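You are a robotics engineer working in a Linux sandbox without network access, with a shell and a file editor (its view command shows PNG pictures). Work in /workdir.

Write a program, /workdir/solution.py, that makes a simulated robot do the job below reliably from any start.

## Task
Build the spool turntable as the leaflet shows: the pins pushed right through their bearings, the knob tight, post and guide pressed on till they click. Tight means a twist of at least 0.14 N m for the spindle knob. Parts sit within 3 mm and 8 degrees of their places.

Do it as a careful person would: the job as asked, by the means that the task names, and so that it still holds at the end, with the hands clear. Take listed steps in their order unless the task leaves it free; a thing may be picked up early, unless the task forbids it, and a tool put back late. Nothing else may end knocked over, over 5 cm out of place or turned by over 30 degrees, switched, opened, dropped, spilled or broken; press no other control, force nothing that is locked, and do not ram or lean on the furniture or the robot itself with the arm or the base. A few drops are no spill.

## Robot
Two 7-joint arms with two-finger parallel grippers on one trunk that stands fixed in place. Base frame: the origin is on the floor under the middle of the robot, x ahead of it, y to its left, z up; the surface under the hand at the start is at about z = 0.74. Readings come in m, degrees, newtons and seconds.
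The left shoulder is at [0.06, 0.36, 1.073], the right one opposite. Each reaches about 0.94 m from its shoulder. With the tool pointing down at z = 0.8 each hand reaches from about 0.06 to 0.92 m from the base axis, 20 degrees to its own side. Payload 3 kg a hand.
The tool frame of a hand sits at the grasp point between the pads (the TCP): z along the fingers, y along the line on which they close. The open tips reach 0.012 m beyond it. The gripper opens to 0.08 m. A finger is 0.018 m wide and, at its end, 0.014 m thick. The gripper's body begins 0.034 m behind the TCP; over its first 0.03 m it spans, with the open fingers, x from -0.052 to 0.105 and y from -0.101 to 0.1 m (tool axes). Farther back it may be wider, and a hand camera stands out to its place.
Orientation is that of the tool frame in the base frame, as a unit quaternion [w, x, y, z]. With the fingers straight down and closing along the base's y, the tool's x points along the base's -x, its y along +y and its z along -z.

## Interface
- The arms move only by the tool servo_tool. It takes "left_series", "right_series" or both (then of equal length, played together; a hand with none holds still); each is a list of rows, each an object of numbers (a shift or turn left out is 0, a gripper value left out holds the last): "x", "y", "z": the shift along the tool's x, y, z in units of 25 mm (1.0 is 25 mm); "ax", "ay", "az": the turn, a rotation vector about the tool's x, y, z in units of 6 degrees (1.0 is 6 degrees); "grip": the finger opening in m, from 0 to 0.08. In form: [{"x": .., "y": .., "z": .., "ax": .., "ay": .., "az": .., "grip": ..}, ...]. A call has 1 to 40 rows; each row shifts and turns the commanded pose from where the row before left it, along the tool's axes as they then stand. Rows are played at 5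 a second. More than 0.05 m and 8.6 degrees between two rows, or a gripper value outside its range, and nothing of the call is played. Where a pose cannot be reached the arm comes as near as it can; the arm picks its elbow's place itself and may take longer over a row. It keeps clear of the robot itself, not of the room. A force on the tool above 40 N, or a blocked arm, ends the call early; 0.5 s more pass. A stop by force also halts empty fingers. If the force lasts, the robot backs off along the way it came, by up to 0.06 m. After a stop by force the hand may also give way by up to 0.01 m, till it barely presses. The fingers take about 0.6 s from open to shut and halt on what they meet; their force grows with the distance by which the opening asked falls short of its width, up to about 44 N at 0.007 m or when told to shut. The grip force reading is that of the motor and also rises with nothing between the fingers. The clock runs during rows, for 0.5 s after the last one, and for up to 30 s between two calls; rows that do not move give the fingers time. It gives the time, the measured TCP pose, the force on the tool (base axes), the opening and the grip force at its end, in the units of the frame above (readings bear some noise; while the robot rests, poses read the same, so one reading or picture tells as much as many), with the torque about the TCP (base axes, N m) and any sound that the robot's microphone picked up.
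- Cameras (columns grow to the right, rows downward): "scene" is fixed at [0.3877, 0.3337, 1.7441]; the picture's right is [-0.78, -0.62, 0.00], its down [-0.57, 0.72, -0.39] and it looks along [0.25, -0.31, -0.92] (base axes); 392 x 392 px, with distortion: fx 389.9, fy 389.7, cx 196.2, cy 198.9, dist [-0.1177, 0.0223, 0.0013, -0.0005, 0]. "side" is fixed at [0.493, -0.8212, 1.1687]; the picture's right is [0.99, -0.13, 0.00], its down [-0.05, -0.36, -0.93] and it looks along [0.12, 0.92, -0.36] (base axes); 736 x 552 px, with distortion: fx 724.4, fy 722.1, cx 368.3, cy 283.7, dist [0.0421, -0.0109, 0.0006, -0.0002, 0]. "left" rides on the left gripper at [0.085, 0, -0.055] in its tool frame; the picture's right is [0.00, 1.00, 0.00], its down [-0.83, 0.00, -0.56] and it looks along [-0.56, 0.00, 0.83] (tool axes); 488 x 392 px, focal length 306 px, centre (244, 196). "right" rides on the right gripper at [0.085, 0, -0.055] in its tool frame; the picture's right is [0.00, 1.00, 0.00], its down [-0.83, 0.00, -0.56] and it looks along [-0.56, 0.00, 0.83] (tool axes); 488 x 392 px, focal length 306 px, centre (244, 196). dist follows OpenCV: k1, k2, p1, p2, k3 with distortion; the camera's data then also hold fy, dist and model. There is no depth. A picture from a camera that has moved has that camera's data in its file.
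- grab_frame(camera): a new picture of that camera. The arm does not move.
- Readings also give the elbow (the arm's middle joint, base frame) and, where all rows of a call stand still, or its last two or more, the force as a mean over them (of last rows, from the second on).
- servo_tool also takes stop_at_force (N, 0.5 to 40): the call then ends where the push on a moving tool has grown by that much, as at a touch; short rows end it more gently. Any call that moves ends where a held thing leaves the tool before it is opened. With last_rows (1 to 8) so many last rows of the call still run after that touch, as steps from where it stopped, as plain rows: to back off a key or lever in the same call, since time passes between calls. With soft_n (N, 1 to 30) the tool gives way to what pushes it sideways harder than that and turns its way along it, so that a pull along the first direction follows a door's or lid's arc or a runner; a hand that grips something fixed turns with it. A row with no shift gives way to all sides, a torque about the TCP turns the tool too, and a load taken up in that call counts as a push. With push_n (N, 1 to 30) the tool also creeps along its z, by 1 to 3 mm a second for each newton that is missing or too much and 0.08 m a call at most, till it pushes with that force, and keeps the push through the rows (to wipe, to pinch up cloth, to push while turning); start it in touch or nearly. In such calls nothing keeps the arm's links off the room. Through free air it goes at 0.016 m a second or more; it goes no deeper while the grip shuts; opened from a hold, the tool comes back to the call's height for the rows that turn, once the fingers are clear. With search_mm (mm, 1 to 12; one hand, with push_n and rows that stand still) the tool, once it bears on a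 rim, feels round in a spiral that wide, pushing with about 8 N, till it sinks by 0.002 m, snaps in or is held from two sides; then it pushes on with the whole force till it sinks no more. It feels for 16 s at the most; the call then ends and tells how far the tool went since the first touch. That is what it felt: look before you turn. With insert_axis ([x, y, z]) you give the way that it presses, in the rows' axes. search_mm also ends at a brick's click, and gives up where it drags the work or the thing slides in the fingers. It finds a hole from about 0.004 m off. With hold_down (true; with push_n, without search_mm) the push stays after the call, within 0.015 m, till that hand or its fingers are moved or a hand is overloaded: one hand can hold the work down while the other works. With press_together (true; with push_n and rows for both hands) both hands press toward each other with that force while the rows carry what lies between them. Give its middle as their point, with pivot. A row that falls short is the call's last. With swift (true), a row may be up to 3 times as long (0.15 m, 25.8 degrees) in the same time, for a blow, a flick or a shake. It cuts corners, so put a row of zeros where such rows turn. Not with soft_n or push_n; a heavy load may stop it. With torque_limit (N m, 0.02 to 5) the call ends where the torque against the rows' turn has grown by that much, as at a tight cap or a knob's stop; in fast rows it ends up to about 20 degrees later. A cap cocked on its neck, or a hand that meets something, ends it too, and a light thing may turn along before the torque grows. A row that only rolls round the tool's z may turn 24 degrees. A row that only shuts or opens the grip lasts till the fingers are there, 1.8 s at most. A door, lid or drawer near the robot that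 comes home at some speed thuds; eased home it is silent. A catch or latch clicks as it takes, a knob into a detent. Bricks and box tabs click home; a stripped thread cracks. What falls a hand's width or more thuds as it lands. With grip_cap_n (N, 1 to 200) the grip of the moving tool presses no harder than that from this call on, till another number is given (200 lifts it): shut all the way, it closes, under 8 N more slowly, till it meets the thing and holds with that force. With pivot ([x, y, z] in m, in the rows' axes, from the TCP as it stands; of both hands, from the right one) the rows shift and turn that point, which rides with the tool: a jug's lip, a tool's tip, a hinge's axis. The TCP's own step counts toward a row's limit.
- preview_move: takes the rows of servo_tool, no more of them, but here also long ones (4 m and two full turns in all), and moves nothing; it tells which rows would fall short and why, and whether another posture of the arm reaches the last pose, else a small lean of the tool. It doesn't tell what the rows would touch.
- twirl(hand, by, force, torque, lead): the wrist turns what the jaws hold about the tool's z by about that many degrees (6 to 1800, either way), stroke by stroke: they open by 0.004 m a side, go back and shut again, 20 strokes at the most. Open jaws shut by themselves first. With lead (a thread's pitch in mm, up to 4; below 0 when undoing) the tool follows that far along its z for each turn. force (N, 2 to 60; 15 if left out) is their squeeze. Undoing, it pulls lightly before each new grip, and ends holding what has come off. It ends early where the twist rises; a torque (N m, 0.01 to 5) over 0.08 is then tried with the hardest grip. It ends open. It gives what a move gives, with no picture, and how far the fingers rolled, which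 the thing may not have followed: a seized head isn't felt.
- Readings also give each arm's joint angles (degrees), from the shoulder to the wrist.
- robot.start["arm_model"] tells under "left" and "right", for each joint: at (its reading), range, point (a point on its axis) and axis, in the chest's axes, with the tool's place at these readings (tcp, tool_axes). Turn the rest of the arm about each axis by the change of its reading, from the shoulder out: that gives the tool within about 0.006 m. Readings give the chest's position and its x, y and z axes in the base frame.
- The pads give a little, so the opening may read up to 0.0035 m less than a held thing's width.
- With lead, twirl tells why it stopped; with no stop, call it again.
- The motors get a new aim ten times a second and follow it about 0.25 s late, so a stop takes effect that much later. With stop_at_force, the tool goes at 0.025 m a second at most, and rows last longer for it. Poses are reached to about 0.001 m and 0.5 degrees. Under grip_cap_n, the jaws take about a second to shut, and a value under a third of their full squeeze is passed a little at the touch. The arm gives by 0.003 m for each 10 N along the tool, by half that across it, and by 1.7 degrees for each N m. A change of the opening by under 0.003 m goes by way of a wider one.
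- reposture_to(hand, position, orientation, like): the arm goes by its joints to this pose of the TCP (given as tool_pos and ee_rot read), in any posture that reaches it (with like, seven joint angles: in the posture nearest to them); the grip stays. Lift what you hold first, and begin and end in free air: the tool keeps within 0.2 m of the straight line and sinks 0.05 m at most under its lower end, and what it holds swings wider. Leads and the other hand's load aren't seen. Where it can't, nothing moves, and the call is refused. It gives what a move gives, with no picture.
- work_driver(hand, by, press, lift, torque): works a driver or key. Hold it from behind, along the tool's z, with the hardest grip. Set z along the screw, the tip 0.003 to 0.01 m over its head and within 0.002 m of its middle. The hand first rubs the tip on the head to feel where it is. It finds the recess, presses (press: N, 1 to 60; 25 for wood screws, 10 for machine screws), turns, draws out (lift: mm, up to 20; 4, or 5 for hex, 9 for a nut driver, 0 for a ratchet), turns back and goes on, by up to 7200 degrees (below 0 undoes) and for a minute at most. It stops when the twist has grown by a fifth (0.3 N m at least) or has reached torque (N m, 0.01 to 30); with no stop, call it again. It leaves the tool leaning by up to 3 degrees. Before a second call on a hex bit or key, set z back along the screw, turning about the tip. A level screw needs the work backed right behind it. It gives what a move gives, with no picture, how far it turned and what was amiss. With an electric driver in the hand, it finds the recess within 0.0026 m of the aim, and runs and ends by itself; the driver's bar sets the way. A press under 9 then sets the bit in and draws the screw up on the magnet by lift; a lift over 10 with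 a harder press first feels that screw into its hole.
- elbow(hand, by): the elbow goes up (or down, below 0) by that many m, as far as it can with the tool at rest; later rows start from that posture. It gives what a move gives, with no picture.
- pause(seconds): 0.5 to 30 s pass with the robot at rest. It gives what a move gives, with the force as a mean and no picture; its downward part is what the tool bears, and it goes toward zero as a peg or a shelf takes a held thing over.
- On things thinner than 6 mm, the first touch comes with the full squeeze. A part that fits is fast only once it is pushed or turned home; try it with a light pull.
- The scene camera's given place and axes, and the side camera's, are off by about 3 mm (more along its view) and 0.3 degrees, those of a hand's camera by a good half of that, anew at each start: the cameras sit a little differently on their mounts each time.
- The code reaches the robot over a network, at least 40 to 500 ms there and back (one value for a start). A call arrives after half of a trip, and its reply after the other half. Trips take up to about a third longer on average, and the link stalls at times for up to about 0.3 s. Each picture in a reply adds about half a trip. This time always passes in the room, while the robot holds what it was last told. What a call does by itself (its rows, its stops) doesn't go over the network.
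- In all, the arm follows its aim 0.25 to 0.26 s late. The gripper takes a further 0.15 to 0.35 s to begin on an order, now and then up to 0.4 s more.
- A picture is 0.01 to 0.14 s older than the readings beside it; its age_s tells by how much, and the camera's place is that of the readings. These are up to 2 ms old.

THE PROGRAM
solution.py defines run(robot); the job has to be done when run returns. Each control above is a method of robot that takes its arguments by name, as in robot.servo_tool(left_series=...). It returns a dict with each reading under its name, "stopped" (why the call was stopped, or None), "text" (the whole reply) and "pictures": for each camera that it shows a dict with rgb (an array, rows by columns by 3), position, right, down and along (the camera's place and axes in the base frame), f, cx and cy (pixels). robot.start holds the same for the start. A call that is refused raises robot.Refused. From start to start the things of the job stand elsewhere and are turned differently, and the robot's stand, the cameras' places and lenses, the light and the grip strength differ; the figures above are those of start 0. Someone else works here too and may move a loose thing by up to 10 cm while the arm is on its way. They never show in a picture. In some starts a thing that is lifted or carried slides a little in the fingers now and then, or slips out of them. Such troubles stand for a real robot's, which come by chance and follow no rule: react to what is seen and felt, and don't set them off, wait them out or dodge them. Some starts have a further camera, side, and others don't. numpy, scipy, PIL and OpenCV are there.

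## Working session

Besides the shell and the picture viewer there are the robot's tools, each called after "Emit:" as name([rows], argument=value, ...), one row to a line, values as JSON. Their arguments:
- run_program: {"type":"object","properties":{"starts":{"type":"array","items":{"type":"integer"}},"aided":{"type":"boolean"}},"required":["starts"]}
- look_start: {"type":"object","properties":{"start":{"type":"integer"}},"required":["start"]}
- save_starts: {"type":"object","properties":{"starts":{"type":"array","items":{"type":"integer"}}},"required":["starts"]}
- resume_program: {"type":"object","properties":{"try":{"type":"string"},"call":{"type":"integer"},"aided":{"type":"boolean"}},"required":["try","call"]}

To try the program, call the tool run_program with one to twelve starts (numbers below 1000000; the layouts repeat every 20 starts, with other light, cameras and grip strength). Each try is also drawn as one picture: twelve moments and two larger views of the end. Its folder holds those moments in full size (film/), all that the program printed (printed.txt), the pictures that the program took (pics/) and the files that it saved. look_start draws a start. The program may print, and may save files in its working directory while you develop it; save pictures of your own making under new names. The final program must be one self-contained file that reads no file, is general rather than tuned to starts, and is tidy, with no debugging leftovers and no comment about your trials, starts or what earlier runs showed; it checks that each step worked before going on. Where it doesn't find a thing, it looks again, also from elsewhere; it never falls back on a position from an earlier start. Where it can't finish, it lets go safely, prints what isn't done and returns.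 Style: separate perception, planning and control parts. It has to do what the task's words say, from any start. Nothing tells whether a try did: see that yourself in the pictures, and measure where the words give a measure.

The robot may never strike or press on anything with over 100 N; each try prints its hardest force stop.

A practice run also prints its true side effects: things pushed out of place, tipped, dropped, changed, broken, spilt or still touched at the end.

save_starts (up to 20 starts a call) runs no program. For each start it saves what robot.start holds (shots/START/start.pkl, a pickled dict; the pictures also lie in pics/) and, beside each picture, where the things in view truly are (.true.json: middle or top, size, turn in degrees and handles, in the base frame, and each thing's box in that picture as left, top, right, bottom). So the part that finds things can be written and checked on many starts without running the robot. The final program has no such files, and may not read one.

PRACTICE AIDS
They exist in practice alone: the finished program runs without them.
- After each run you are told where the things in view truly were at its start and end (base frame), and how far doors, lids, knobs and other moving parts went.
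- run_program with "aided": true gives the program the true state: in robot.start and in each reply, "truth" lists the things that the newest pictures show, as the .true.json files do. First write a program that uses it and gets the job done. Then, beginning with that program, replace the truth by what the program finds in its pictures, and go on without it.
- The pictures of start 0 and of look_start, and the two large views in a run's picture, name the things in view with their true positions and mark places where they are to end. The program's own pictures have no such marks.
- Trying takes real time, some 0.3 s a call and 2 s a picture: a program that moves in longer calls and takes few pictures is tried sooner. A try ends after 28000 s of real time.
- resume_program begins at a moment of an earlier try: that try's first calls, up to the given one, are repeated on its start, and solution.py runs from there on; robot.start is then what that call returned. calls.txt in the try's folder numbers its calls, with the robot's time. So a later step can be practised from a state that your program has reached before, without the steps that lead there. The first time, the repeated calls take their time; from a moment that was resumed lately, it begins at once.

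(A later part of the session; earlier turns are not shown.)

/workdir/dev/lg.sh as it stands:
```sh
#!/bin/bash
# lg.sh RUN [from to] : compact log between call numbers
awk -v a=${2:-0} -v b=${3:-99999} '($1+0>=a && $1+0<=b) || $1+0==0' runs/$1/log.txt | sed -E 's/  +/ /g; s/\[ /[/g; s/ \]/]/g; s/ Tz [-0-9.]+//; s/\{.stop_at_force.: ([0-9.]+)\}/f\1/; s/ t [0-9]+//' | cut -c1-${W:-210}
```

```bash
cd /workdir && cat dev/src/g_job.py
```

```text
# ======================================================================================
# The job
# ======================================================================================

class Bench:
    """Takes the hands and their cameras round the table and keeps track of what is on it."""

    def __init__(self, robot):
        self.hands = [Hand(robot, name) for name in ("right", "left")]
        self.planner = Planner()
        self.leads, self.reserved, self.rounds, self.troubled = {}, [], 0, False
        self.table_heights, self.snags = [], []
        self.work, self.socket, self.base, self.done = BASE, SOCKET, None, []

    def travel(self, hand, goal, opening=None):
        """Take a hand to a pose over the top of everything, with the other one out of the way."""
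        for other in self.hands:
            if other is not hand:
                self.park(other)
        if hand.is_contorted and (not hand.load or hand.load.failures):
            hand.recover_posture()
        hand.move(*self.planner.route(hand.arm, hand.aim, goal, hand.travel_height),
                  opening=opening)

    def park(self, hand):
        if hand.pose.gap(hand.arm.rest)[0] > 0.02:
            hand.move(*self.planner.route(hand.arm, hand.aim, hand.arm.rest, hand.travel_height))

    def rise(self, hand):
        if hand.aim.p[2] < hand.travel_height - 5 * MM:
            hand.move(Pose((*hand.aim.p[:2], hand.travel_height), hand.aim.R), stride=0.012)

    def look_from(self, hand, pose):
        self.rise(hand)
        pose = pose.shifted(max(hand.travel_height - pose.p[2], 0) * Z)
        self.travel(hand, self.planner.eased(hand.arm, pose), None if hand.load else WIDE_OPEN)
        return hand.look()

    def nearer_hand(self, *points):
        return min(self.hands, key=lambda hand: sum(
            np.linalg.norm((point - hand.arm.shoulder)[:2]) ** 6 for point in points))

    def get_bearings(self):
        """Find the leaflet, the true places of the cameras and the base."""
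        hand = self.hands[0]
        self.planner.leaflet = find_leaflet(
            [self.look_from(hand, pointing_down((0.44, y, TABLE + 0.29), lean=-10))
             for y in (-0.08, 0.04, 0.16)], TABLE)
        pictures = self.look_round()
        for hand, views in pictures.items():
            hand.mount = find_mount(views)
            hand.cast = np.median([colour_cast(view) for view in views], axis=0)
            for view in views:
                view.recalibrate(hand.mount, hand.cast)
        self.take_stock(pictures)
        self.reserved = self.leads[BEARING.name][:1]
        self.locate_base()

    def look_round(self):
        self.rounds += 1
        return {hand: [self.look_from(hand, pose)
                       for pose in survey_poses(hand.arm.side, self.rounds - 1)]
                for hand in self.hands if not hand.load}

    def fallen_forms(self, part):
        """How else the part may lie, once something has gone wrong."""
        return [FALLEN[part]] if self.troubled and part in FALLEN else []

    def take_stock(self, pictures):
        """List for the base and each kind of part still needed where it may be."""
        needed = [step.part for step in STEPS[len(self.done):]]
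        kinds = [self.work, *{FAR_ROLLER if part is ROLLER else part for part in needed},
                 *self.fallen_forms(needed[0])]
        found = {part: distinct([sighting for views in pictures.values() for view in views
                                 for sighting in self.spot(view, part)]) for part in kinds}
        sure = [(part.shape, found[part][0].pose) for part in kinds
                if part.colour != GREY and found[part] and found[part][0].score > 0.45]
        self.leads = {part.name: [] for part in kinds}
        for part in kinds:
            self.leads[part.name] += [
                sighting.pose for sighting in found[part] if part.colour != GREY
                or not any(lies_on(sighting.pose.p, *body) for body in sure)][:6]

    def spot(self, view, part, near=None):
        """What looks like a loose part of this kind in a picture, best first."""
        leaflet = self.planner.leaflet
        spoken_for = [(self.base @ step.seat, 20 * MM) for step in self.done
                      if step.part.name == part.name]
        if part.name == ROLLER.name:
            spoken_for += [(pose, 12 * MM) for pose in self.reserved]

        def wanted(point):
            def distance(other):
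                return np.linalg.norm((point - other)[:2])
            return ((near is None or distance(near) < 40 * MM)
                    and min(distance(hand.arm.shoulder) for hand in self.hands) < 0.9
                    and not (leaflet and leaflet.hides(point, view.camera.p))
                    and all(distance(pose.p) > radius for pose, radius in spoken_for))

        def on_platter(point):
            return np.linalg.norm((point - self.base.p)[:2]) < 85 * MM and wanted(point)
        found = detect(view, part, TABLE + 3 * MM, wanted)
        if self.troubled and self.work.colour == PLATTER.colour and part is not self.work:
            for height in PLATTER_LEVELS:
                found += detect(view, part, TABLE + height * MM, on_platter)
        return distinct([sighting for sighting in found if sighting.score > 0.25])

    def search(self, part):
        """Places where the part may be, likeliest first, with a new look round as they run out."""
        for again in range(5):
            if again:
                self.troubled = True
                self.take_stock(self.look_round())
                self.note(part, [self.base] if self.base else [])
            for _ in range(14):
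                if self.leads[part.name]:
                    yield self.leads[part.name].pop(0)

    def free_site(self, hand):
        """Look for a place on the table at which to turn a part."""
        views = [self.look_from(hand, pose) for pose in survey_poses(hand.arm.side, 0)]
        unusable = unusable_ground(views, self.litter(views, TABLE), self.base)
        return self.planner.free_site(hand.arm, unusable, self.obstacles())

    def litter(self, views, floor, known=()):
        """Points on the floor where something other than the known bodies was seen or felt."""
        return np.vstack(self.snags + [clutter(view, floor, known) for view in views])

    def locate_base(self):
        for lead in itertools.chain([self.base] if self.base else [], self.search(self.work)):
            free = [hand for hand in self.hands if not hand.load or hand.load.part is not PLATTER]
            hand = max(free, key=lambda hand: hand.pose.gap(hand.arm.rest)[0])
            for aside in (0, 90, -90):
                view = self.look_from(hand, viewpoint(lead.p, 0.33, lean=15) @ at(y=aside))
                found = self.spot(view, self.work)
                if not found or found[0].score < 0.35:
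                    break
                lead = found[0].pose
                turned = turn_by_socket(view, self.socket, lead)
                as_before = self.base and turned.pose.gap(self.base)[1] < 5
                if turned.score > (0.3 if as_before else 0.45):
                    self.base = turned.pose
                    return
        raise Impasse("the base is nowhere to be seen")

    def track_base(self, views):
        """Refit the base to new pictures. Tells whether it is still about where it was."""
        table = np.median(self.table_heights or self.base.p[2])
        found = follow(self.work.shape, Pose((*self.base.p[:2], table), self.base.R), views)
        moved, turned = found.pose.gap(self.base)
        if found.score < (0.35 if moved < 2 * MM and turned < 1.5 else 0.5):
            return False
        self.base = found.pose
        free, _ = fit_pose(self.work.shape, self.base, views, leeway(3, 3, 3, 0, 0, 2),
                           (2, 1.5, 1.5))
        self.table_heights.append(free.p[2])
        return True

    def note(self, part, poses):
        """Put places where a part was just seen at the head of its list."""
        self.leads[part.name] = poses + [lead for lead in self.leads[part.name]
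                                         if all(lead.gap(pose)[0] > 20 * MM for pose in poses)]

    def note_taken(self, part):
        """The place from which a part was just taken is now the last at which to look for it."""
        self.leads[part.name].append(self.leads[part.name].pop(0))

    def waiting_post(self):
        """Points on the post, as long as it stands by and other parts are due."""
        waits = any(step.part is POST for step in STEPS[len(self.done) + 1:])
        if not waits or not self.leads[POST.name]:
            return NO_POINTS
        return Pose((*self.leads[POST.name][0].p[:2], TABLE + 7.5 * MM))(POST.shape.points)

    def obstacles(self):
        """Points on the tall things that the hand has to stay above."""
        return np.vstack([self.base(self.work.shape.points), self.waiting_post()])

    def add(self, step):
        """Note that a part is in place: it belongs to the base from now on."""
        solids = placed(step.part.outline.solids, step.seat)
        self.work = replace(self.work, shape=Shape(self.work.shape.solids + solids))
        if step.part is PLATTER:
            self.work = replace(self.work, colour=TEAL)
        if step.part is POST:
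            self.socket = replace(SOCKET, shape=Shape(SOCKET.shape.solids + solids))
        self.done.append(step)
        self.troubled = False


class Job:
    """Builds the turntable step by step."""

    ATTEMPTS = 12

    def __init__(self, robot):
        self.bench = Bench(robot)
        self.planner = self.bench.planner
        self.fitters = {ROLLER.name: self.lay_on, PIN.name: self.slide_in,
                        PLATTER.name: self.lay_on, BEARING.name: self.press_in,
                        COLLAR.name: self.lay_on, KNOB.name: self.screw_on,
                        POST.name: self.click_on, GUIDE.name: self.click_on}
        self.menders = {PIN.name: self.pinch_home, BEARING.name: self.press_home,
                        KNOB.name: self.tighten}
        self.mends_left = self.misses = 0

    def run(self):
        try:
            self.bench.get_bearings()
            for step in STEPS[len(self.bench.done):]:
                self.install(step)
        except (Setback, Impasse) as trouble:
            print(f"Stopped: {trouble}.")
        self.withdraw()
        left = [step.name for step in STEPS[len(self.bench.done):]]
        print(f"Not done: {', '.join(left)}." if left else "The turntable is built.")

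    def install(self, step):
        """Fit one part. If it was let go at its seat but is not right, mend that first."""
        bench, name, hand = self.bench, step.part.name, None
        self.mends_left = 0
        for attempt in range(self.ATTEMPTS):
            try:
                if attempt:
                    self.regroup(step)
                if self.mends_left:
                    self.mends_left -= 1
                    bench.note(step.part, [bench.base @ step.seat])
                    if name in self.menders:
                        self.menders[name](hand, bench.base @ step.seat)
                else:
                    hand = hand if hand and hand.load else self.fetch(step)
                    self.fitters[name](hand, step, self.bring(hand, step))
                if not self.is_in_place(hand, step):
                    raise Setback("the part does not show in its place")
                bench.add(step)
                return
            except Setback as setback:
                print(f"{step.name}: {setback}.")
        raise Impasse(f"{step.name} failed {self.ATTEMPTS} times")

    def regroup(self, step):
        """Get the hands clear after a setback. Only a grip for fitting gets a second try."""
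        bench, emptied = self.bench, None
        bench.troubled = True
        for hand in bench.hands:
            if hand.load:
                hand.play([{}] * 3)
                hand.load.failures += 1
            if hand.has_lost_load:
                bench.note(hand.load.part, [Pose((*hand.pose.p[:2], TABLE))])
                hand.load, emptied = None, hand
            bench.rise(hand)
            if hand.load and (hand.load.failures >= 2 or not hand.load.for_fitting):
                self.put_back(hand)
        bench.locate_base()
        # What is lost right over the spindle may slide down it into place.
        if emptied and step.part in (PLATTER, BEARING, COLLAR) and self.is_in_place(emptied, step):
            self.mends_left = 1

    def lower(self, hand, pose):
        """Take the load down to a pose on the table. Tells whether it came to rest there."""
        self.bench.rise(hand)
        self.check_load(hand, hand.look())
        goal = pose @ hand.load.grip.inv()
        self.bench.travel(hand, goal.raised(40))
        if hand.probe(goal.raised(16), stride=3 * MM):
            return False
        hand.settle(goal.raised(16))
        return hand.probe(goal.raised(-8)) and hand.pose.gap(goal)[0] < 6 * MM

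    def set_down(self, hand, pose):
        if not self.lower(hand, pose):
            self.bench.snags += [pose.p + at(x, y).p
                                 for x, y in itertools.product(range(-20, 21, 5), repeat=2)]
            raise Setback(f"there is no room to put the {hand.load.part.name} down")
        hand.release()
        self.bench.rise(hand)

    def put_back(self, hand):
        load = hand.load
        self.lower(hand, load.origin)
        hand.release()
        self.bench.note(load.part, [load.origin])

    def withdraw(self):
        """Put down what is still held and take the hands off the work."""
        for hand in self.bench.hands:
            try:
                if hand.load and not hand.has_lost_load:
                    self.put_back(hand)
                self.bench.rise(hand)
                self.bench.park(hand)
            except Setback as setback:
                print(f"The {hand.name} hand could not withdraw: {setback}.")

    # Taking a part

    def fetch(self, step):
        """Find the part for a step and take it. Gives the hand that holds it.

        One that cannot be taken as it is needed, because it has fallen over, lies too far out
        or lies against something, is first brought to a free site.
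        """
        bench, planner, part = self.bench, self.planner, step.part
        for lead in bench.search(part):
            hand = bench.nearer_hand(lead.p, bench.base.p)
            self.make_room(hand, step)
            sighting, views = self.size_up(hand, part, lead)
            if not sighting:
                continue
            form, pose, obstacles = sighting.part, sighting.pose, bench.obstacles()
            litter = bench.litter(views, pose.p[2], [(form.shape, pose)])
            ways = np.roll(WAYS_TO_TAKE.get(form, [form]), -self.misses)
            if ways[0] is part:
                grasp = planner.best_grasp(hand.arm, part, pose, obstacles, litter,
                                           (step, bench.base))
< truncated lines 320-334 >
...y, sighting.pose, grasps[way])
        self.set_down(hand, site @ planner.best_seat(hand.arm, stopover, site, hand.load.grip)[0])
        bench.note(step.part, [site @ LYING_PLACE @ at(x=10)])
        if sighting.part is not step.part:
            self.stand_up(hand, sighting.part, site)

    def size_up(self, hand, part, lead):
        """Look from two sides for a part near a lead. Gives a sighting, if any, and the views."""
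        bench = self.bench
        forms = [part, *bench.fallen_forms(part)]
        yaw = wrap(lead.yaw, 180) if part is ROLLER else 0

        def look(form, pose, side):
            return bench.look_from(hand, side_view(pose(form.shape.points), yaw, side,
                                                   bench.work.shape, bench.base))
        for side in (hand.arm.side, -hand.arm.side):
            views = [look(part, lead, side)]
            found = [sighting for form in forms for sighting in bench.spot(views[0], form)]
            if found:
                break
        else:
            return None, views
        rough = max(found, key=lambda sighting: sighting.score - 5 * sighting.pose.gap(lead)[0])
        middle = rough.pose(rough.part.shape.middle)
        if rough.pose.gap(lead)[0] > 30 * MM:
            views = [look(rough.part, rough.pose, side)]
        views.append(look(rough.part, rough.pose, -side))
        placings = [refine(sighting, pair) for form in forms for pair in (views, views[::-1])
                    for sighting in bench.spot(pair[0], form, middle)[:2]]
        placings = [one for one in placings if one.score > 0.36 and one.pose.p[2] > TABLE - 5 * MM]
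        others = [other.pose for other in distinct(found)
                  if other.score > 0.3 and other.pose.gap(rough.pose)[0] > 20 * MM]
        if not placings:
            bench.leads[part.name] += others
            return None, views
        bench.note(part, others)
        sighting = best(placings)
        if sighting.part is FALLEN[POST] and sighting.pose.inv()(lead.p)[0] < 0:
            # Its ends look alike: the foot is taken to be the one nearer to where it came down.
            sighting.pose = sighting.pose @ at(yaw=180)
        bench.note(part, [sighting.pose])
        return sighting, views

    def take(self, hand, part, pose, grasp):
        if self.planner.clearance(grasp) < 2 * MM:
            raise Setback(f"the {part.name} lies too close to the leaflet")
        self.bench.travel(hand, grasp.raised(30), part.opening)
        now, support = fit_pose(part.shape, pose, [hand.look()], leeway(1, 1, 0.1, 0, 0, 0))
        if support < 0.35:
            raise Setback(f"the {part.name} is no longer where it was seen")
        grasp = grasp.shifted(now.p - pose.p)
        overlap = (now(part.shape.points)[:, 2].max() - grasp.p[2] + TIP) / MM
        if (not self.reach_down(hand, grasp, min(overlap - 2.5, 6))
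                or not -3 < hand.grasp(part.width) - part.width < 2):
            self.bench.snags += [grasp(at(x, side * (part.width / 2 + 8)).p)
                                 for x in np.linspace(-9, 9, 25) for side in (-1, 1)]
            self.misses += 1
            hand.set_opening(part.opening)
            raise Setback(f"the jaws did not get hold of the {part.name}")
        # The pads centre the part and set it square to themselves.
        tool = Pose(hand.pose.p, swing(grasp.y, grasp.y * (1, 1, 0)) @ grasp.R)
        grip = tool.inv() @ now.righted(part.shape.middle, now.z - now.z @ tool.y * tool.y)
        hand.load = Load(part, Pose(grip.p * (1, 0, 1), grip.R), now)
        self.bench.note_taken(part)
        self.misses = 0

    @staticmethod
    def reach_down(hand, grasp, slack=4.0):
        """Lower the open jaws round a part. Tells whether they got within slack (mm) of there."""
        if hand.probe(grasp.raised(14), stride=4 * MM):
            return False
        hand.settle(grasp.raised(14))
        touched = hand.probe(grasp, stride=2 * MM)
        short = hand.pose.p[2] - grasp.p[2]
        if touched:
            hand.move(hand.aim.raised(0.5))
        return short < slack * MM

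    def stand_up(self, hand, part, site):
        """Take a part that lies at a free site with the hand aslant, and turn it upright."""
        lying = site @ LYING_PLACE
        self.take(hand, part, lying, lying @ pointing_down(at(-2, 0, 14).p, lean=-30))

        def headroom(lean):
            held = pointing_down(np.zeros(3), lean=lean) @ hand.load.grip
            return -held(part.shape.points)[:, 2].min()
        lean = 60 if headroom(60) > 25 * MM else 53
        self.set_down(hand, site @ pointing_down(headroom(lean) * Z, lean=lean) @ hand.load.grip)
        self.bench.note(part, [site @ at(x=-9, yaw=90)])

    def lay_down_post(self, hand):
        """Lay down the post, which is held foot up, so that it is stood up the other way."""
        site = self.bench.free_site(hand)
        self.set_down(hand, site)
        self.bench.note(POST, [site])
        self.take(hand, POST, site, site @ pointing_down(at(9, 0, 34.5).p, lean=60))
        self.set_down(hand, site @ LYING_PLACE @ TOPPLED_POST)
        self.bench.note(POST, [site @ LYING_PLACE @ at(x=-15)])

    def make_room(self, hand, step):
        """Slide the base by its spindle if a step is awkward to reach where it stands."""
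        bench, post = self.bench, self.bench.waiting_post()
        if not self.planner.base_shift(bench.base, [(hand.arm, step)], post, NO_POINTS).any():
            return
        mover = bench.nearer_hand(bench.base.p)
        view = bench.look_from(mover, viewpoint(bench.base.p, 0.36, lean=25))
        if not bench.track_base([view]):
            bench.locate_base()
            raise Setback("the base had been moved")
        work = [(hand.arm, step)] + [(other.arm, later) for other in bench.hands
                                     for later in STEPS if later.part is PLATTER]
        litter = clutter(view, bench.base.p[2], [(bench.work.shape, bench.base)])
        shift = self.planner.base_shift(bench.base, work, post, litter)
        grasp = self.planner.best_grasp(mover.arm, BASE, bench.base, post, NO_POINTS)
        bench.travel(mover, grasp.raised(20), 0.045)
        if not bench.track_base([mover.look()]) or mover.probe(grasp, stride=2 * MM):
            raise Setback("the spindle is not where it was seen")
        mover.grasp(BASE.width)
        try:
            mover.probe(mover.aim.shifted(shift), force=6, stride=4 * MM)
        finally:
            mover.release()
        bench.base = bench.base.shifted((mover.pose.p - grasp.p) * (1, 1, 0))
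        bench.locate_base()

    # Putting it in

    def bring(self, hand, step):
        """Carry the load to just short of its seat, by sight. Gives the seat's pose."""
        bench, load = self.bench, hand.load
        bench.rise(hand)
        for _ in range(3):
            seat, _ = self.planner.best_seat(hand.arm, step, bench.base, load.grip)

            def ready():
                return bench.base @ seat @ at(*step.lead) @ load.grip.inv()
            middle = ready().p if step.part in (POST, GUIDE) else bench.base.p
            overview = bench.look_from(hand, Pose(middle, ready().R))
            self.check_load(hand, overview)
            if bench.track_base([overview]) and (
                    step.part is not POST or shows_at(overview, SOCKET, bench.base, (1, 1, 1))):
                bench.travel(hand, ready().raised(12))
                if hand.probe(ready(), stride=3 * MM) and hand.pose.p[2] > ready().p[2]:
                    raise Setback("the hand met something on the way down")
                near = hand.look()
                self.check_load(hand, near)
                if bench.track_base([overview, near]):
                    hand.settle(ready())
                    return bench.base @ seat
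            bench.locate_base()
        raise Setback("the base does not show where it should")

    def check_load(self, hand, view):
        load = hand.load
        if hand.has_lost_load:
            raise Setback(f"the {load.part.name} is no longer in the hand")
        load.grip = fit_held(view, load.part, load.grip).pose
        view.held = [(load.part.shape, view.tool @ load.grip)]

    def sink(self, hand, step, seat):
        """Lower the load till it, or the fingertips, rest about where they should."""
        goal = seat @ hand.load.grip.inv()
        goal = goal.shifted(max(self.bench.base.p[2] + step.ledge * MM + TIP - goal.p[2], 0) * Z)

        def is_stuck():
            return hand.pose.p[2] > goal.p[2] + step.slack * MM

        def feel_down(place):
            if not hand.probe(place.raised(-3.5)):
                raise Setback("nothing bears the part at its place")
        feel_down(goal)
        back = goal.y * np.sign((goal.p - hand.pose.p) @ goal.y)
        for aside in step.asides:
            if is_stuck():
                place, clear = goal.shifted(aside * MM * back), hand.aim.raised(3)
                hand.move(clear, Pose((*place.p[:2], clear.p[2]), place.R))
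                feel_down(place)
        if is_stuck():
            hand.bear_down(6, [{}] * 4, search_mm=3)
        if is_stuck():
            raise Setback("the part does not go down")

    def let_go(self, hand):
        hand.release()
        self.mends_left = 2

    def lay_on(self, hand, step, seat):
        self.sink(hand, step, seat)
        hand.move(hand.aim.raised(0.7))
        self.let_go(hand)

    def press_in(self, hand, step, seat):
        self.lay_on(hand, step, seat)
        self.press_home(hand, seat)

    def press_home(self, hand, seat):
        """Push the bearing into its pocket with the fingertips."""
        pose = self.hover(hand, seat, (0, 0, 14), range(0, 360, 15), 13)
        hand.probe(pose, force=8)

    def hover(self, hand, frame, point, yaws, opening):
        """Take the empty hand to just over a point (mm), turned the easiest of these ways."""
        pose = min((frame @ pointing_down(np.array(point) * MM, yaw) for yaw in yaws),
                   key=lambda pose: self.planner.cost(hand.arm, pose))
        if self.planner.clearance(pose) < 5 * MM:
            raise Setback("there is no room for the hand")
        self.bench.rise(hand)
        self.bench.travel(hand, pose.raised(22), opening * MM)
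        return pose

    def slide_in(self, hand, step, seat):
        """Start the pin in its hole, then push it through while bearing on the light base."""
        bench, goal = self.bench, seat.raised(0.2 + 0.8 * hand.load.failures) @ hand.load.grip.inv()

        def slide(millimetres):
            hand.bear_down(3, [{}] * 2 + rows_along(
                goal, [goal.shifted(millimetres * MM * seat.x)], 1.5 * MM))
        for short in (25, 22):
            hand.move(goal.shifted(-short * MM * seat.x))
        hand.probe(goal.shifted(-16 * MM * seat.x))
        if hand.probe(hand.aim.raised(-4)):
            slide(16)
            hand.probe(hand.aim.shifted(((goal.p - hand.pose.p) @ seat.x + 2 * MM) * seat.x))
            view = hand.look()
            self.check_load(hand, view)
            seen = bench.track_base([view])
            short = ((bench.base @ step.seat).p - view.tool(hand.load.grip.p)) @ seat.x / MM
            if seen and short < 7:
                self.let_go(hand)
                if short > 1:
                    self.pinch_home(hand, bench.base @ step.seat)
                return
            slide(min(short - 17, -1))
        hand.move(hand.aim.shifted(-10 * MM * seat.x), stride=2 * MM)
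        raise Setback("the pin did not go through")

    def pinch_home(self, hand, seat):
        """Squeeze the pin's head and the far side of its fork together."""
        if not self.reach_down(hand, self.hover(hand, seat, (8, 0, 18.5), (90, -90), 52)):
            raise Setback("the jaws do not get round the fork")
        span = hand.grasp(PIN_LENGTH)
        hand.release()
        if span > PIN_LENGTH + 1.2:
            raise Setback("the pin is not right through")

    def click_on(self, hand, step, seat):
        hand.clicked = False
        self.sink(hand, step, seat)
        for force in (12, 22):
            hand.probe(hand.aim.raised(-16), force=force, stride=2 * MM)
            if hand.clicked:
                self.let_go(hand)
                return
        if step.part is POST and (hand.pose @ hand.load.grip).p[2] < seat.p[2] + 3 * MM:
            self.lay_down_post(hand)
        raise Setback("there was no click")

    def screw_on(self, hand, step, seat):
        self.sink(hand, step, seat.raised(8.3))
        self.wind(hand)
        self.let_go(hand)
        self.tighten(hand, seat)

    @staticmethod
    def wind(hand):
        """Turn the knob as far as the wrist goes. Tells whether it has come to bear."""
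        rows = [{"az": 3.75}] * int((hand.arm.twist(hand.pose) + Arm.TWIST + 10) / 22.5)
        return "torque" in hand.bear_down(8, [{}] * 2 + rows + [{}] * 2, torque_limit=0.09)

    def tighten(self, hand, seat):
        """Turn the knob down stroke by stroke, bearing on it so that the base stays put."""
        height, snug = seat(KNOB.grip_point[2] * MM * Z)[2], False
        if hand.pose.p[2] > height + 20 * MM and not self.reach_down(hand, self.hover(
                hand, seat, KNOB.grip_point, range(0, 360, 15), KNOB.width + 12)):
            raise Setback("the jaws do not get round the knob")
        for _ in range(18):
            axis = hand.pose.p
            hand.roll(-45 * int((Arm.TWIST + 10 - hand.arm.twist(hand.pose)) / 45))
            hand.move(pointing_down((*axis[:2], height), hand.pose.yaw))
            hand.set_opening(0)
            if abs(hand.width / MM - KNOB.width) > 3:
                hand.release()
                raise Setback("the knob is not on the spindle")
            tight = snug and "torque" in hand.bear_down(20, [{}] * 5 + [{"az": 0.25}] * 30,
                                                        torque_limit=KNOB_TORQUE)
            snug = tight or self.wind(hand)
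            hand.release()
            if tight:
                self.bench.locate_base()
                return
        raise Setback("the knob does not get tight")

    def is_in_place(self, hand, step):
        """Look whether the part sits in its place, if need be from several sides."""
        bench, part, yaw = self.bench, step.part, hand.aim.yaw
        for aside in (0, 50, -50):
            seat = bench.base @ step.seat
            view = bench.look_from(hand, pointing_down(
                seat.p if part in (POST, GUIDE) else bench.base.p, yaw) @ at(y=aside))
            view.held = [(part.shape, seat)]
            if not bench.track_base([view]):
                bench.locate_base()
                continue
            view.held = [(bench.work.shape, bench.base)]
            if shows_at(view, part, bench.base @ step.seat, np.where(step.lead, 3, 0.3)):
                return True
        return False


def run(robot):
    Job(robot).run()
```

```bash
cd /workdir && cat dev/lq.sh; grep -n "does not show" -B25 -A12 runs/049_start66/log.txt | cut -c1-220 | head -90
```

```text
#!/bin/bash
dev/lg.sh "$@" | grep -v "move<travel\|move<park\|move<rise\|move<settle\| spot " | cut -c1-${W:-150}
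213-171   . l move<travel 4   [386.5 -34.  833.3]|-27 F [-0.2  0.1  0.1] Tz -0.01 w 20.9 35 t 344 
214-172   > l probe<bring 4 {'stop_at_force': 3.0}  [387.3 -34.6 822.3]|-27 F [-0.4  1.1 -0.5] Tz 0.02 w 20.9 35 t 345 
215-173   held hub bearing [ 0.1  0.  13.1] d [0. 0. 0.] [-0.  0. -0.] 0.88
216-173   follow [387.7 -34.6 740. ]|93 d [-0.1  0.1 -0. ] 0.0 0.61
217-174   . l move<settle 1   [387.4 -34.4 822.3]|-27 F [ 0.4 -0.1 -0.1] Tz 0.01 w 20.9 35 t 347 
218-174   settle err [-0.4  0.3 -0. ]
219-175   > l probe<feel_down 18 {'stop_at_force': 3.0} STOP [387.5 -34.9 816.9]|-27 F [0.7 0.  1.2] Tz 0.0 w 20.9 35 t 349 
220-176   > l probe<feel_down 14 {'stop_at_force': 3.0} STOP [387.9 -35.  816.5]|-27 F [-0.3 -0.2  1.4] Tz 0.02 w 20.9 35 t 351 
221-177   > l bear_down<sink 4 {'push_n': 6, 'search_mm': 3}  [385.7 -29.4 804. ]|-27 F [4.2 1.  3.2] Tz 0.02 w 20.9 35 t 370 ['the left tool went since the first touch: [-0.0021, 0.0049, -0.0001]']
222-178   . l bear_down<sink 1   [384.4 -30.  803.9]|-27 F [3.4 1.7 3.4] Tz -0.01 w 20.9 35 t 371 
223-179   . l move<lay_on 1   [384.4 -30.  803.9]|-27 F [3.8 1.5 2.4] Tz 0.0 w 20.9 35 t 372 
224-180   . l set_opening<release 1   [384.4 -30.  804. ]|-27 F [0.2 0.1 0. ] Tz -0.03 w 30.0 0 t 374 
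225-181   . l move<rise 4   [383.2 -30.3 842.2]|-27 F [ 0.   0.  -0.5] Tz -0.02 w 30.0 0 t 376 
226-182   . l move<travel 4   [387.4 -35.1 822.4]|-27 F [-0.7 -0.2  0.2] Tz -0.02 w 13.0 0 t 377 
227-183   > l probe<press_home 19 {'stop_at_force': 8} STOP [387.9 -34.7 810.3]|-27 F [ 0.5 -0.2  1.7] Tz 0.0 w 13.0 0 t 381 
228-184   > l probe<press_home 9 {'stop_at_force': 8} STOP [387.9 -34.7 810. ]|-27 F [-0.3  1.6  2.3] Tz 0.01 w 13.0 0 t 383 
229-185   . l move<rise 3   [388.3 -34.4 843.2]|-27 F [ 0.7 -1.2 -0.3] Tz 0.03 w 13.0 0 t 384 
230-186   . l move<travel 4   [388.2 -34.5 844. ]|-26 F [0.5 0.1 0.2] Tz -0.03 w 79.7 0 t 386 
231-187   follow [383.7 -30.3 740. ]|92 d [-4.   4.3 -0. ] -1.6 0.46
232-188   . l move<travel 7   [346.1 -34.7 977. ]|0 F [-0.1  0.8  0. ] Tz -0.02 w 79.7 0 t 390 
233-189   spot base 189_locate_base ['[384.4 -30.9 739.6]|92 0.46']
234-190   . l move<travel 7   [406.8  14.9 843.5]|-26 F [ 0.1 -0.4  0.5] Tz -0.01 w 79.7 0 t 409 
235-191   follow [383.6 -30.5 740. ]|92 d [-0.8  0.5  0. ] -0.1 0.57
236-192   . l move<travel 6   [361.6 -76.3 844.2]|-27 F [ 0.6 -0.3 -0.4] Tz 0.01 w 79.7 0 t 412 
237-193   follow [384.1 -30.7 740. ]|93 d [ 0.5 -0.3 -0. ] 1.0 0.58
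238:193 SETBACK the part does not show in its place
239-194   . l move<travel 7   [344.  -30.2 977. ]|-0 F [ 0.7 -0.2 -0.1] Tz 0.0 w 79.7 0 t 415 
240-195   spot base 195_locate_base ['[384.5 -30.6 739.4]|92 0.42']
241-196   . l move<travel 8   [384.4 -29.8 821.7]|-28 F [-0.3 -0.2  0.1] Tz 0.01 w 13.3 0 t 435 
242-197   > l probe<press_home 19 {'stop_at_force': 8} STOP [384.5 -31.1 809.8]|-28 F [ 0.  -0.1  0.7] Tz 0.01 w 13.3 0 t 438 
243-198   > l probe<press_home 9 {'stop_at_force': 8} STOP [384.2 -31.1 804.8]|-28 F [-0.2 -0.4 -0.6] Tz 0.01 w 13.3 0 t 441 
244-199   > l probe<press_home 5 {'stop_at_force': 8} STOP [384.2 -31.1 804.8]|-28 F [-0.8  0.8  1.5] Tz 0.01 w 13.3 0 t 442 
245-200   . l move<rise 4   [384.3 -30.7 844.1]|-28 F [-0.4  0.5  0.4] Tz -0.01 w 13.3 0 t 444 
246-201   . l move<travel 4   [384.1 -30.9 844.1]|-28 F [-0.7  0.4 -0.1] Tz 0.01 w 79.8 0 t 446 
247-202   follow [383.9 -30.  740. ]|92 d [-0.6  0.6 -0. ] 0.1 0.55
248-202 STEP collar over the hub
249-203   . l move<park 18   [ 360.5  529.4 1042.9]|-0 F [0.1 0.  0.9] Tz 0.02 w 79.8 0 t 452 
250-204   . r move<travel 8   [ 361.6 -530.3  844.2]|-0 F [-0.4 -0.7 -0.1] Tz -0.03 w 80.1 0 t 454 
```

```bash
cd /workdir && cat dev/src/d_find.py
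```

```text
# ======================================================================================
# Perception: finding things
# ======================================================================================

@dataclass
class Sighting:
    pose: Pose
    score: float
    part: Part = None


def colour_share(view, part, pose):
    """The share of a body's unhidden outline in which the picture has the part's colour."""
    corners = view.project(pose(part.shape.points))
    low, high = np.clip([corners.min(0), corners.max(0)], 0, view.size - 1)
    pixels = np.stack(np.meshgrid(*np.linspace(low, high, 24).T), -1).reshape(-1, 2)
    inside = (view.covered(pixels, part.shape, pose, -0.5 * MM)
              & ~view.covered(pixels, view.fingers, view.tool))
    columns, rows = np.round(pixels[inside]).astype(int).T
    return float(view.mask(part.colour)[rows, columns].mean()) if inside.sum() > 10 else 0.0


def rate(view, part, pose):
    """How well a picture bears out a part that lies in the open at this pose (0 to 1)."""
    _, pixels, normals = view.visible_edges(part.shape, pose)
    least, most = part.coloured
    if len(pixels) < 15 or not least <= colour_share(view, part, pose) <= most:
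        return 0.0
    gaps, strengths = view.nearest_edges(pixels, normals, 1.5)
    found = pixels + gaps[:, None] * normals
    clear = np.sqrt(view.edge_merit(found[:, None], normals)[:, 0])
    merit = weakest_way(clear * (np.abs(gaps) < 1) * (strengths > 0), normals)
    return float(merit * min(1, view.shows(pose(part.shape.points)).mean() / 0.8))


def slide_onto_edges(view, shape, pose, reach):
    """The level shift of a body that lays its edges on those of the picture best."""
    _, pixels, normals = view.visible_edges(shape, pose)
    if len(pixels) < 15:
        return Sighting(pose, 0.0)
    shift, merit = view.best_shift(pixels, normals, reach)
    middle = pose(shape.solids[0].pose.p)
    return Sighting(pose.shifted(view.on_level(view.project(middle) + shift, middle[2]) - middle),
                    merit)


def best(sightings):
    return max(sightings, key=lambda sighting: sighting.score)


def distinct(sightings, apart=12 * MM):
    kept = []
    for sighting in sorted(sightings, key=lambda sighting: -sighting.score):
        if all(sighting.pose.gap(other.pose)[0] > apart for other in kept):
            kept.append(sighting)
    return kept


def detect(view, part, floor, wanted):
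    """All places in a picture that look like the part, best first. wanted(point) narrows them."""
    tile = 25
    marks = view.mask(part.colour)
    if part.colour == GREY:
        marks &= view.edge_maps.max(0) > 0.4
    if part.colour != CREAM:
        marks = cv2.dilate(cv2.medianBlur(marks.astype(np.uint8), 3), np.ones((tile, tile)))
    marks = cv2.morphologyEx(marks.astype(np.uint8), cv2.MORPH_CLOSE, np.ones((tile, tile)))
    seeds = np.argwhere(marks[tile // 2::tile, tile // 2::tile])[:, ::-1] * tile + tile // 2
    middle = part.shape.solids[0].pose.p
    outline = part.outline
    ways = [turn(Z, yaw) @ turn(Y, slant) for slant in part.slants
            for yaw in ([0] if part.roundish else range(0, part.period, 20))]
    rough = [best(slide_onto_edges(view, outline, Pose(spot - middle, way), tile // 2 + 1)
                  for way in ways)
             for spot in view.on_level(seeds, floor + middle[2]) if wanted(spot)]
    span = np.hypot(*part.shape.points[:, :2].T).max()
    yaws = np.arange(0, max(part.period, 1), min(np.degrees(5 * MM / span), 7.5))
    found = []
    for guess in distinct(rough, 4 * MM)[:4 if span > 0.05 else 18]:
        pose = slide_onto_edges(view, outline, guess.pose, 6).pose
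        pose = best(slide_onto_edges(view, part.shape, pose.spun(yaw), 3) for yaw in yaws).pose
        pose, _ = fit_pose(part.shape, pose, [view], leeway(5, 5, 2, 0, 0, 8 * bool(part.period)),
                           (3, 2, 1.5))
        if wanted(pose.p):
            found.append(Sighting(pose, rate(view, part, pose), part))
    return distinct(found)


def turn_by_socket(view, socket, base):
    """The base, which is otherwise nearly round, turned to where the picture shows its socket."""
    starts = sorted((slide_onto_edges(view, socket.shape, base.spun(yaw), 2)
                     for yaw in np.arange(0, 360, 1.5)), key=lambda start: -start.score)
    poses = [fit_pose(socket.shape, start.pose, [view], leeway(1, 1, 1, 0, 0, 2), (2, 1.5))[0]
             for start in starts[:12]]
    found = best(Sighting(pose, rate(view, socket, pose)) for pose in poses)
    yaw = heading(found.pose(SOCKET_RADIUS * MM * X) - base.p)
    return Sighting(Pose(base.p, turn(Z, yaw)), found.score)


def lies_on(point, shape, pose):
    """Whether a point is within a body's outline as seen from above."""
    spot = pose.inv()(point) * (1, 1, 0)
    return bool(shape.hides(spot[None], spot + Z, 6 * MM)[0])


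def refine(sighting, views):
    """Place a part that lies in the open from two pictures, the first of which showed it."""
    part, (first, second) = sighting.part, views
    maybe_edge_on = replace(part, coloured=(0, 1)) if part is ROLLER else part
    middle = sighting.pose(part.shape.middle)
    along_sight = [sighting.pose.shifted(first.on_level(first.project(middle), level) - middle)
                   for level in middle[2] + np.arange(-8, 8.1, 2) * MM]
    start = max(along_sight, key=lambda one: slide_onto_edges(second, part.shape, one, 3).score)
    start = max((start.spun(yaw) for yaw in np.arange(0, max(part.period, 1), 7.5)),
                key=lambda one: sum(slide_onto_edges(view, part.shape, one, 4).score
                                    for view in views))

    def fit(pose, tilt):
        pose, _ = fit_pose(part.shape, pose, views,
                           leeway(5, 5, 5, tilt, tilt, 8 * bool(part.period)))
        score = np.sqrt(rate(first, part, pose) * rate(second, maybe_edge_on, pose))
        return Sighting(pose, score, part)
    level = fit(start.righted(part.shape.middle), 0)
    leaning = best(fit(level.pose.righted(part.shape.middle, start.z + 0.2 * way), 12)
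                   for way in (Z, X, -X, Y, -Y))
    lift = np.ptp(part.shape.points, axis=0).max() * np.hypot(*leaning.pose.z[:2])
    return leaning if lift > 2.5 * MM and leaning.score > level.score + 0.1 else level


def fit_held(view, part, grip):
    """Where a part sits between the fingers now, given where it sat (poses in the tool frame)."""
    def fit(change, *play):
        pose, support = fit_pose(part.shape, view.tool @ change @ grip, [view],
                                 leeway(*play, view.tool.R), (3, 2, 1.5, 1.5))
        return Sighting(view.tool.inv() @ pose, support)
    still = fit(Pose(), 0.5, 0.4, 0.1, 0, 0, 0)
    if part is ROLLER:  # seen edge on, it shows too little to tell how deep it sits
        return still
    slid = best(fit(at(z=slide), 0.15, 0.4, 2, 0, 1.5, 0)
                for slide in np.arange(-3, 23 if part is POST else 11, 1.5))
    drift, slide = (still.pose.p - grip.p)[0] / MM, (slid.pose.p - grip.p)[2] / MM
    has_slid = abs(slide) > 1.4 and slid.score > still.score + 0.08 - 0.03 * drift ** 2
    found = slid if has_slid else still
    if part is POST:
        swung = best(fit(Pose(R=turn(Y, angle)), 0.5, 0.4, 0.5, 0, 2, 0)
                     for angle in range(-15, 16, 2))
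        if swung.score > found.score + 0.12:
            return swung
    return found


def follow(shape, pose, views):
    """Refit a body that stands on the table and may have been nudged since it was at this pose."""
    places, _, normals = (values[::2] for values in views[0].visible_edges(shape, pose))
    if len(places) < 15:
        return Sighting(pose, 0.0)
    span = np.arange(-12, 12.1, 0.75) * MM
    shifts = np.array(list(itertools.product(span, span, [0])))
    starts = []
    for turned in map(pose.spun, np.arange(-7.5, 7.6, 1.5)):
        pixels = views[0].project((turned @ pose.inv())(places)[:, None] + shifts)
        merits = weakest_way(views[0].edge_merit(pixels, normals), normals)
        starts.append(Sighting(turned.shifted(shifts[merits.argmax()]), merits.max()))
    return best(Sighting(*fit_pose(shape, start, views, leeway(3, 3, 0, 0, 0, 2), (3, 2, 1.5, 1.5)))
                for start in (pose, best(starts).pose))


def shows_at(view, part, seat, play):
    """Whether a picture shows a part within 3 mm of its seat; the fit may stray by play (mm)."""
    found = best(Sighting(*fit_pose(part.shape, seat @ at(yaw=yaw), [view],
                                    leeway(*play, 0, 0, 5, seat.R)))
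                 for yaw in (range(0, part.period, 9) if part is KNOB else [0]))
    return found.score > 0.52 and found.pose.gap(seat)[0] < 3 * MM


def clutter(view, floor, known=()):
    """Points on the floor where the picture shows an edge, but for those of the known bodies."""
    light = np.log(cv2.medianBlur(view.rgb, 5).mean(2, dtype=np.float32) + 10)
    light = cv2.GaussianBlur(light, (0, 0), 1)
    slope = np.hypot(cv2.Sobel(light, -1, 1, 0), cv2.Sobel(light, -1, 0, 1)) / 8
    pixels = np.argwhere(slope[::2, ::2] > 0.05)[:, ::-1] * 2
    for shape, pose in [(view.fingers, view.tool), *known]:
        pixels = pixels[~view.covered(pixels, shape, pose, 2.8 * MM)]
    return view.on_level(pixels, floor + 4 * MM)


def unusable_ground(views, litter, base):
    """A grid of points over all but the bare table that the pictures show round the base."""
    span = np.arange(-0.9, 0.9, 6 * MM)
    grid = base.p + list(itertools.product(span, span, [0]))
    bare = (np.any([view.shows(grid) for view in views], axis=0)
            & (cKDTree(litter[:, :2]).query(grid[:, :2])[0] > 5 * MM))
    regions = cv2.connectedComponents(bare.reshape(len(span), -1).astype(np.uint8),
                                      connectivity=4)[1].ravel()
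    beside = regions[bare & (np.abs(np.linalg.norm(grid - base.p, axis=1) - 92 * MM) < 6 * MM)]
    table = [region for region in set(beside) if np.mean(beside == region) > 0.2]
    return grid[~np.isin(regions, table)]


def stereo_points(first, second):
    """Corners of one picture, placed in space by where a like picture shows them."""
    greys = [view.smooth.mean(2) for view in (first, second)]
    patch = np.stack(np.meshgrid(np.arange(-4, 5), np.arange(-4, 5)), -1).reshape(-1, 2)

    def patches(grey, pixels):
        grid = (pixels[:, None] + patch).astype(np.float32)
        values = cv2.remap(grey, grid[..., 0], grid[..., 1], cv2.INTER_LINEAR)
        return unit(values - values.mean(1, keepdims=True))

    points = []
    for corner in cv2.goodFeaturesToTrack(greys[0], 900, 0.01, 4):
        line = first.camera.p + first.rays(corner) / np.linspace(1.2, 6, 500)[:, None]
        likeness = patches(greys[1], second.project(line)) @ patches(greys[0], corner)[0]
        if likeness.max() > 0.88:
            points.append(line[likeness.argmax()])
    return np.reshape(points, (-1, 3))


class Leaflet:
    """The sheet that leans behind the work, with the room under it, as an obstacle."""

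    WIDTH = 0.42

    def __init__(self, points):
        self.origin = points.mean(0)
        normal = np.linalg.svd(points - self.origin)[2][2]
        self.normal = normal * np.sign(normal[2])
        self.across = unit(np.cross(Z, self.normal))
        printed = np.percentile((points - self.origin) @ self.across, (1, 99))
        self.ends = printed + np.array([-1, 1]) * np.clip(self.WIDTH - np.ptp(printed), 0.02, 0.08)

    def clearances(self, points):
        offsets = points - self.origin
        spread = offsets @ self.across
        return np.max([offsets @ self.normal, self.ends[0] - spread, spread - self.ends[1]], axis=0)

    def hides(self, point, eye):
        """Whether the line of sight to a point passes through the sheet."""
        return self.clearances(np.linspace(point, eye, 20)).min() < -5 * MM


def find_leaflet(views, table):
    """The leaning plane that holds most of what stands out above the table, if there is one."""
    points = np.vstack([stereo_points(*pair) for pair in zip(views, views[1:])])
    points = points[points[:, 2] > table + 0.02]
    sheet = points[:0]
    for yaw, lean in itertools.product(range(-50, 51, 2), range(20, 41, 4)):
        depths = points @ (turn(Z, yaw) @ turn(Y, lean) @ X)
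        near = np.abs(depths[:, None] - depths) < 5 * MM
        if len(points) and near.sum(1).max() > len(sheet):
            sheet = points[near[near.sum(1).argmax()]]
    return Leaflet(sheet) if len(sheet) >= 30 else None
```

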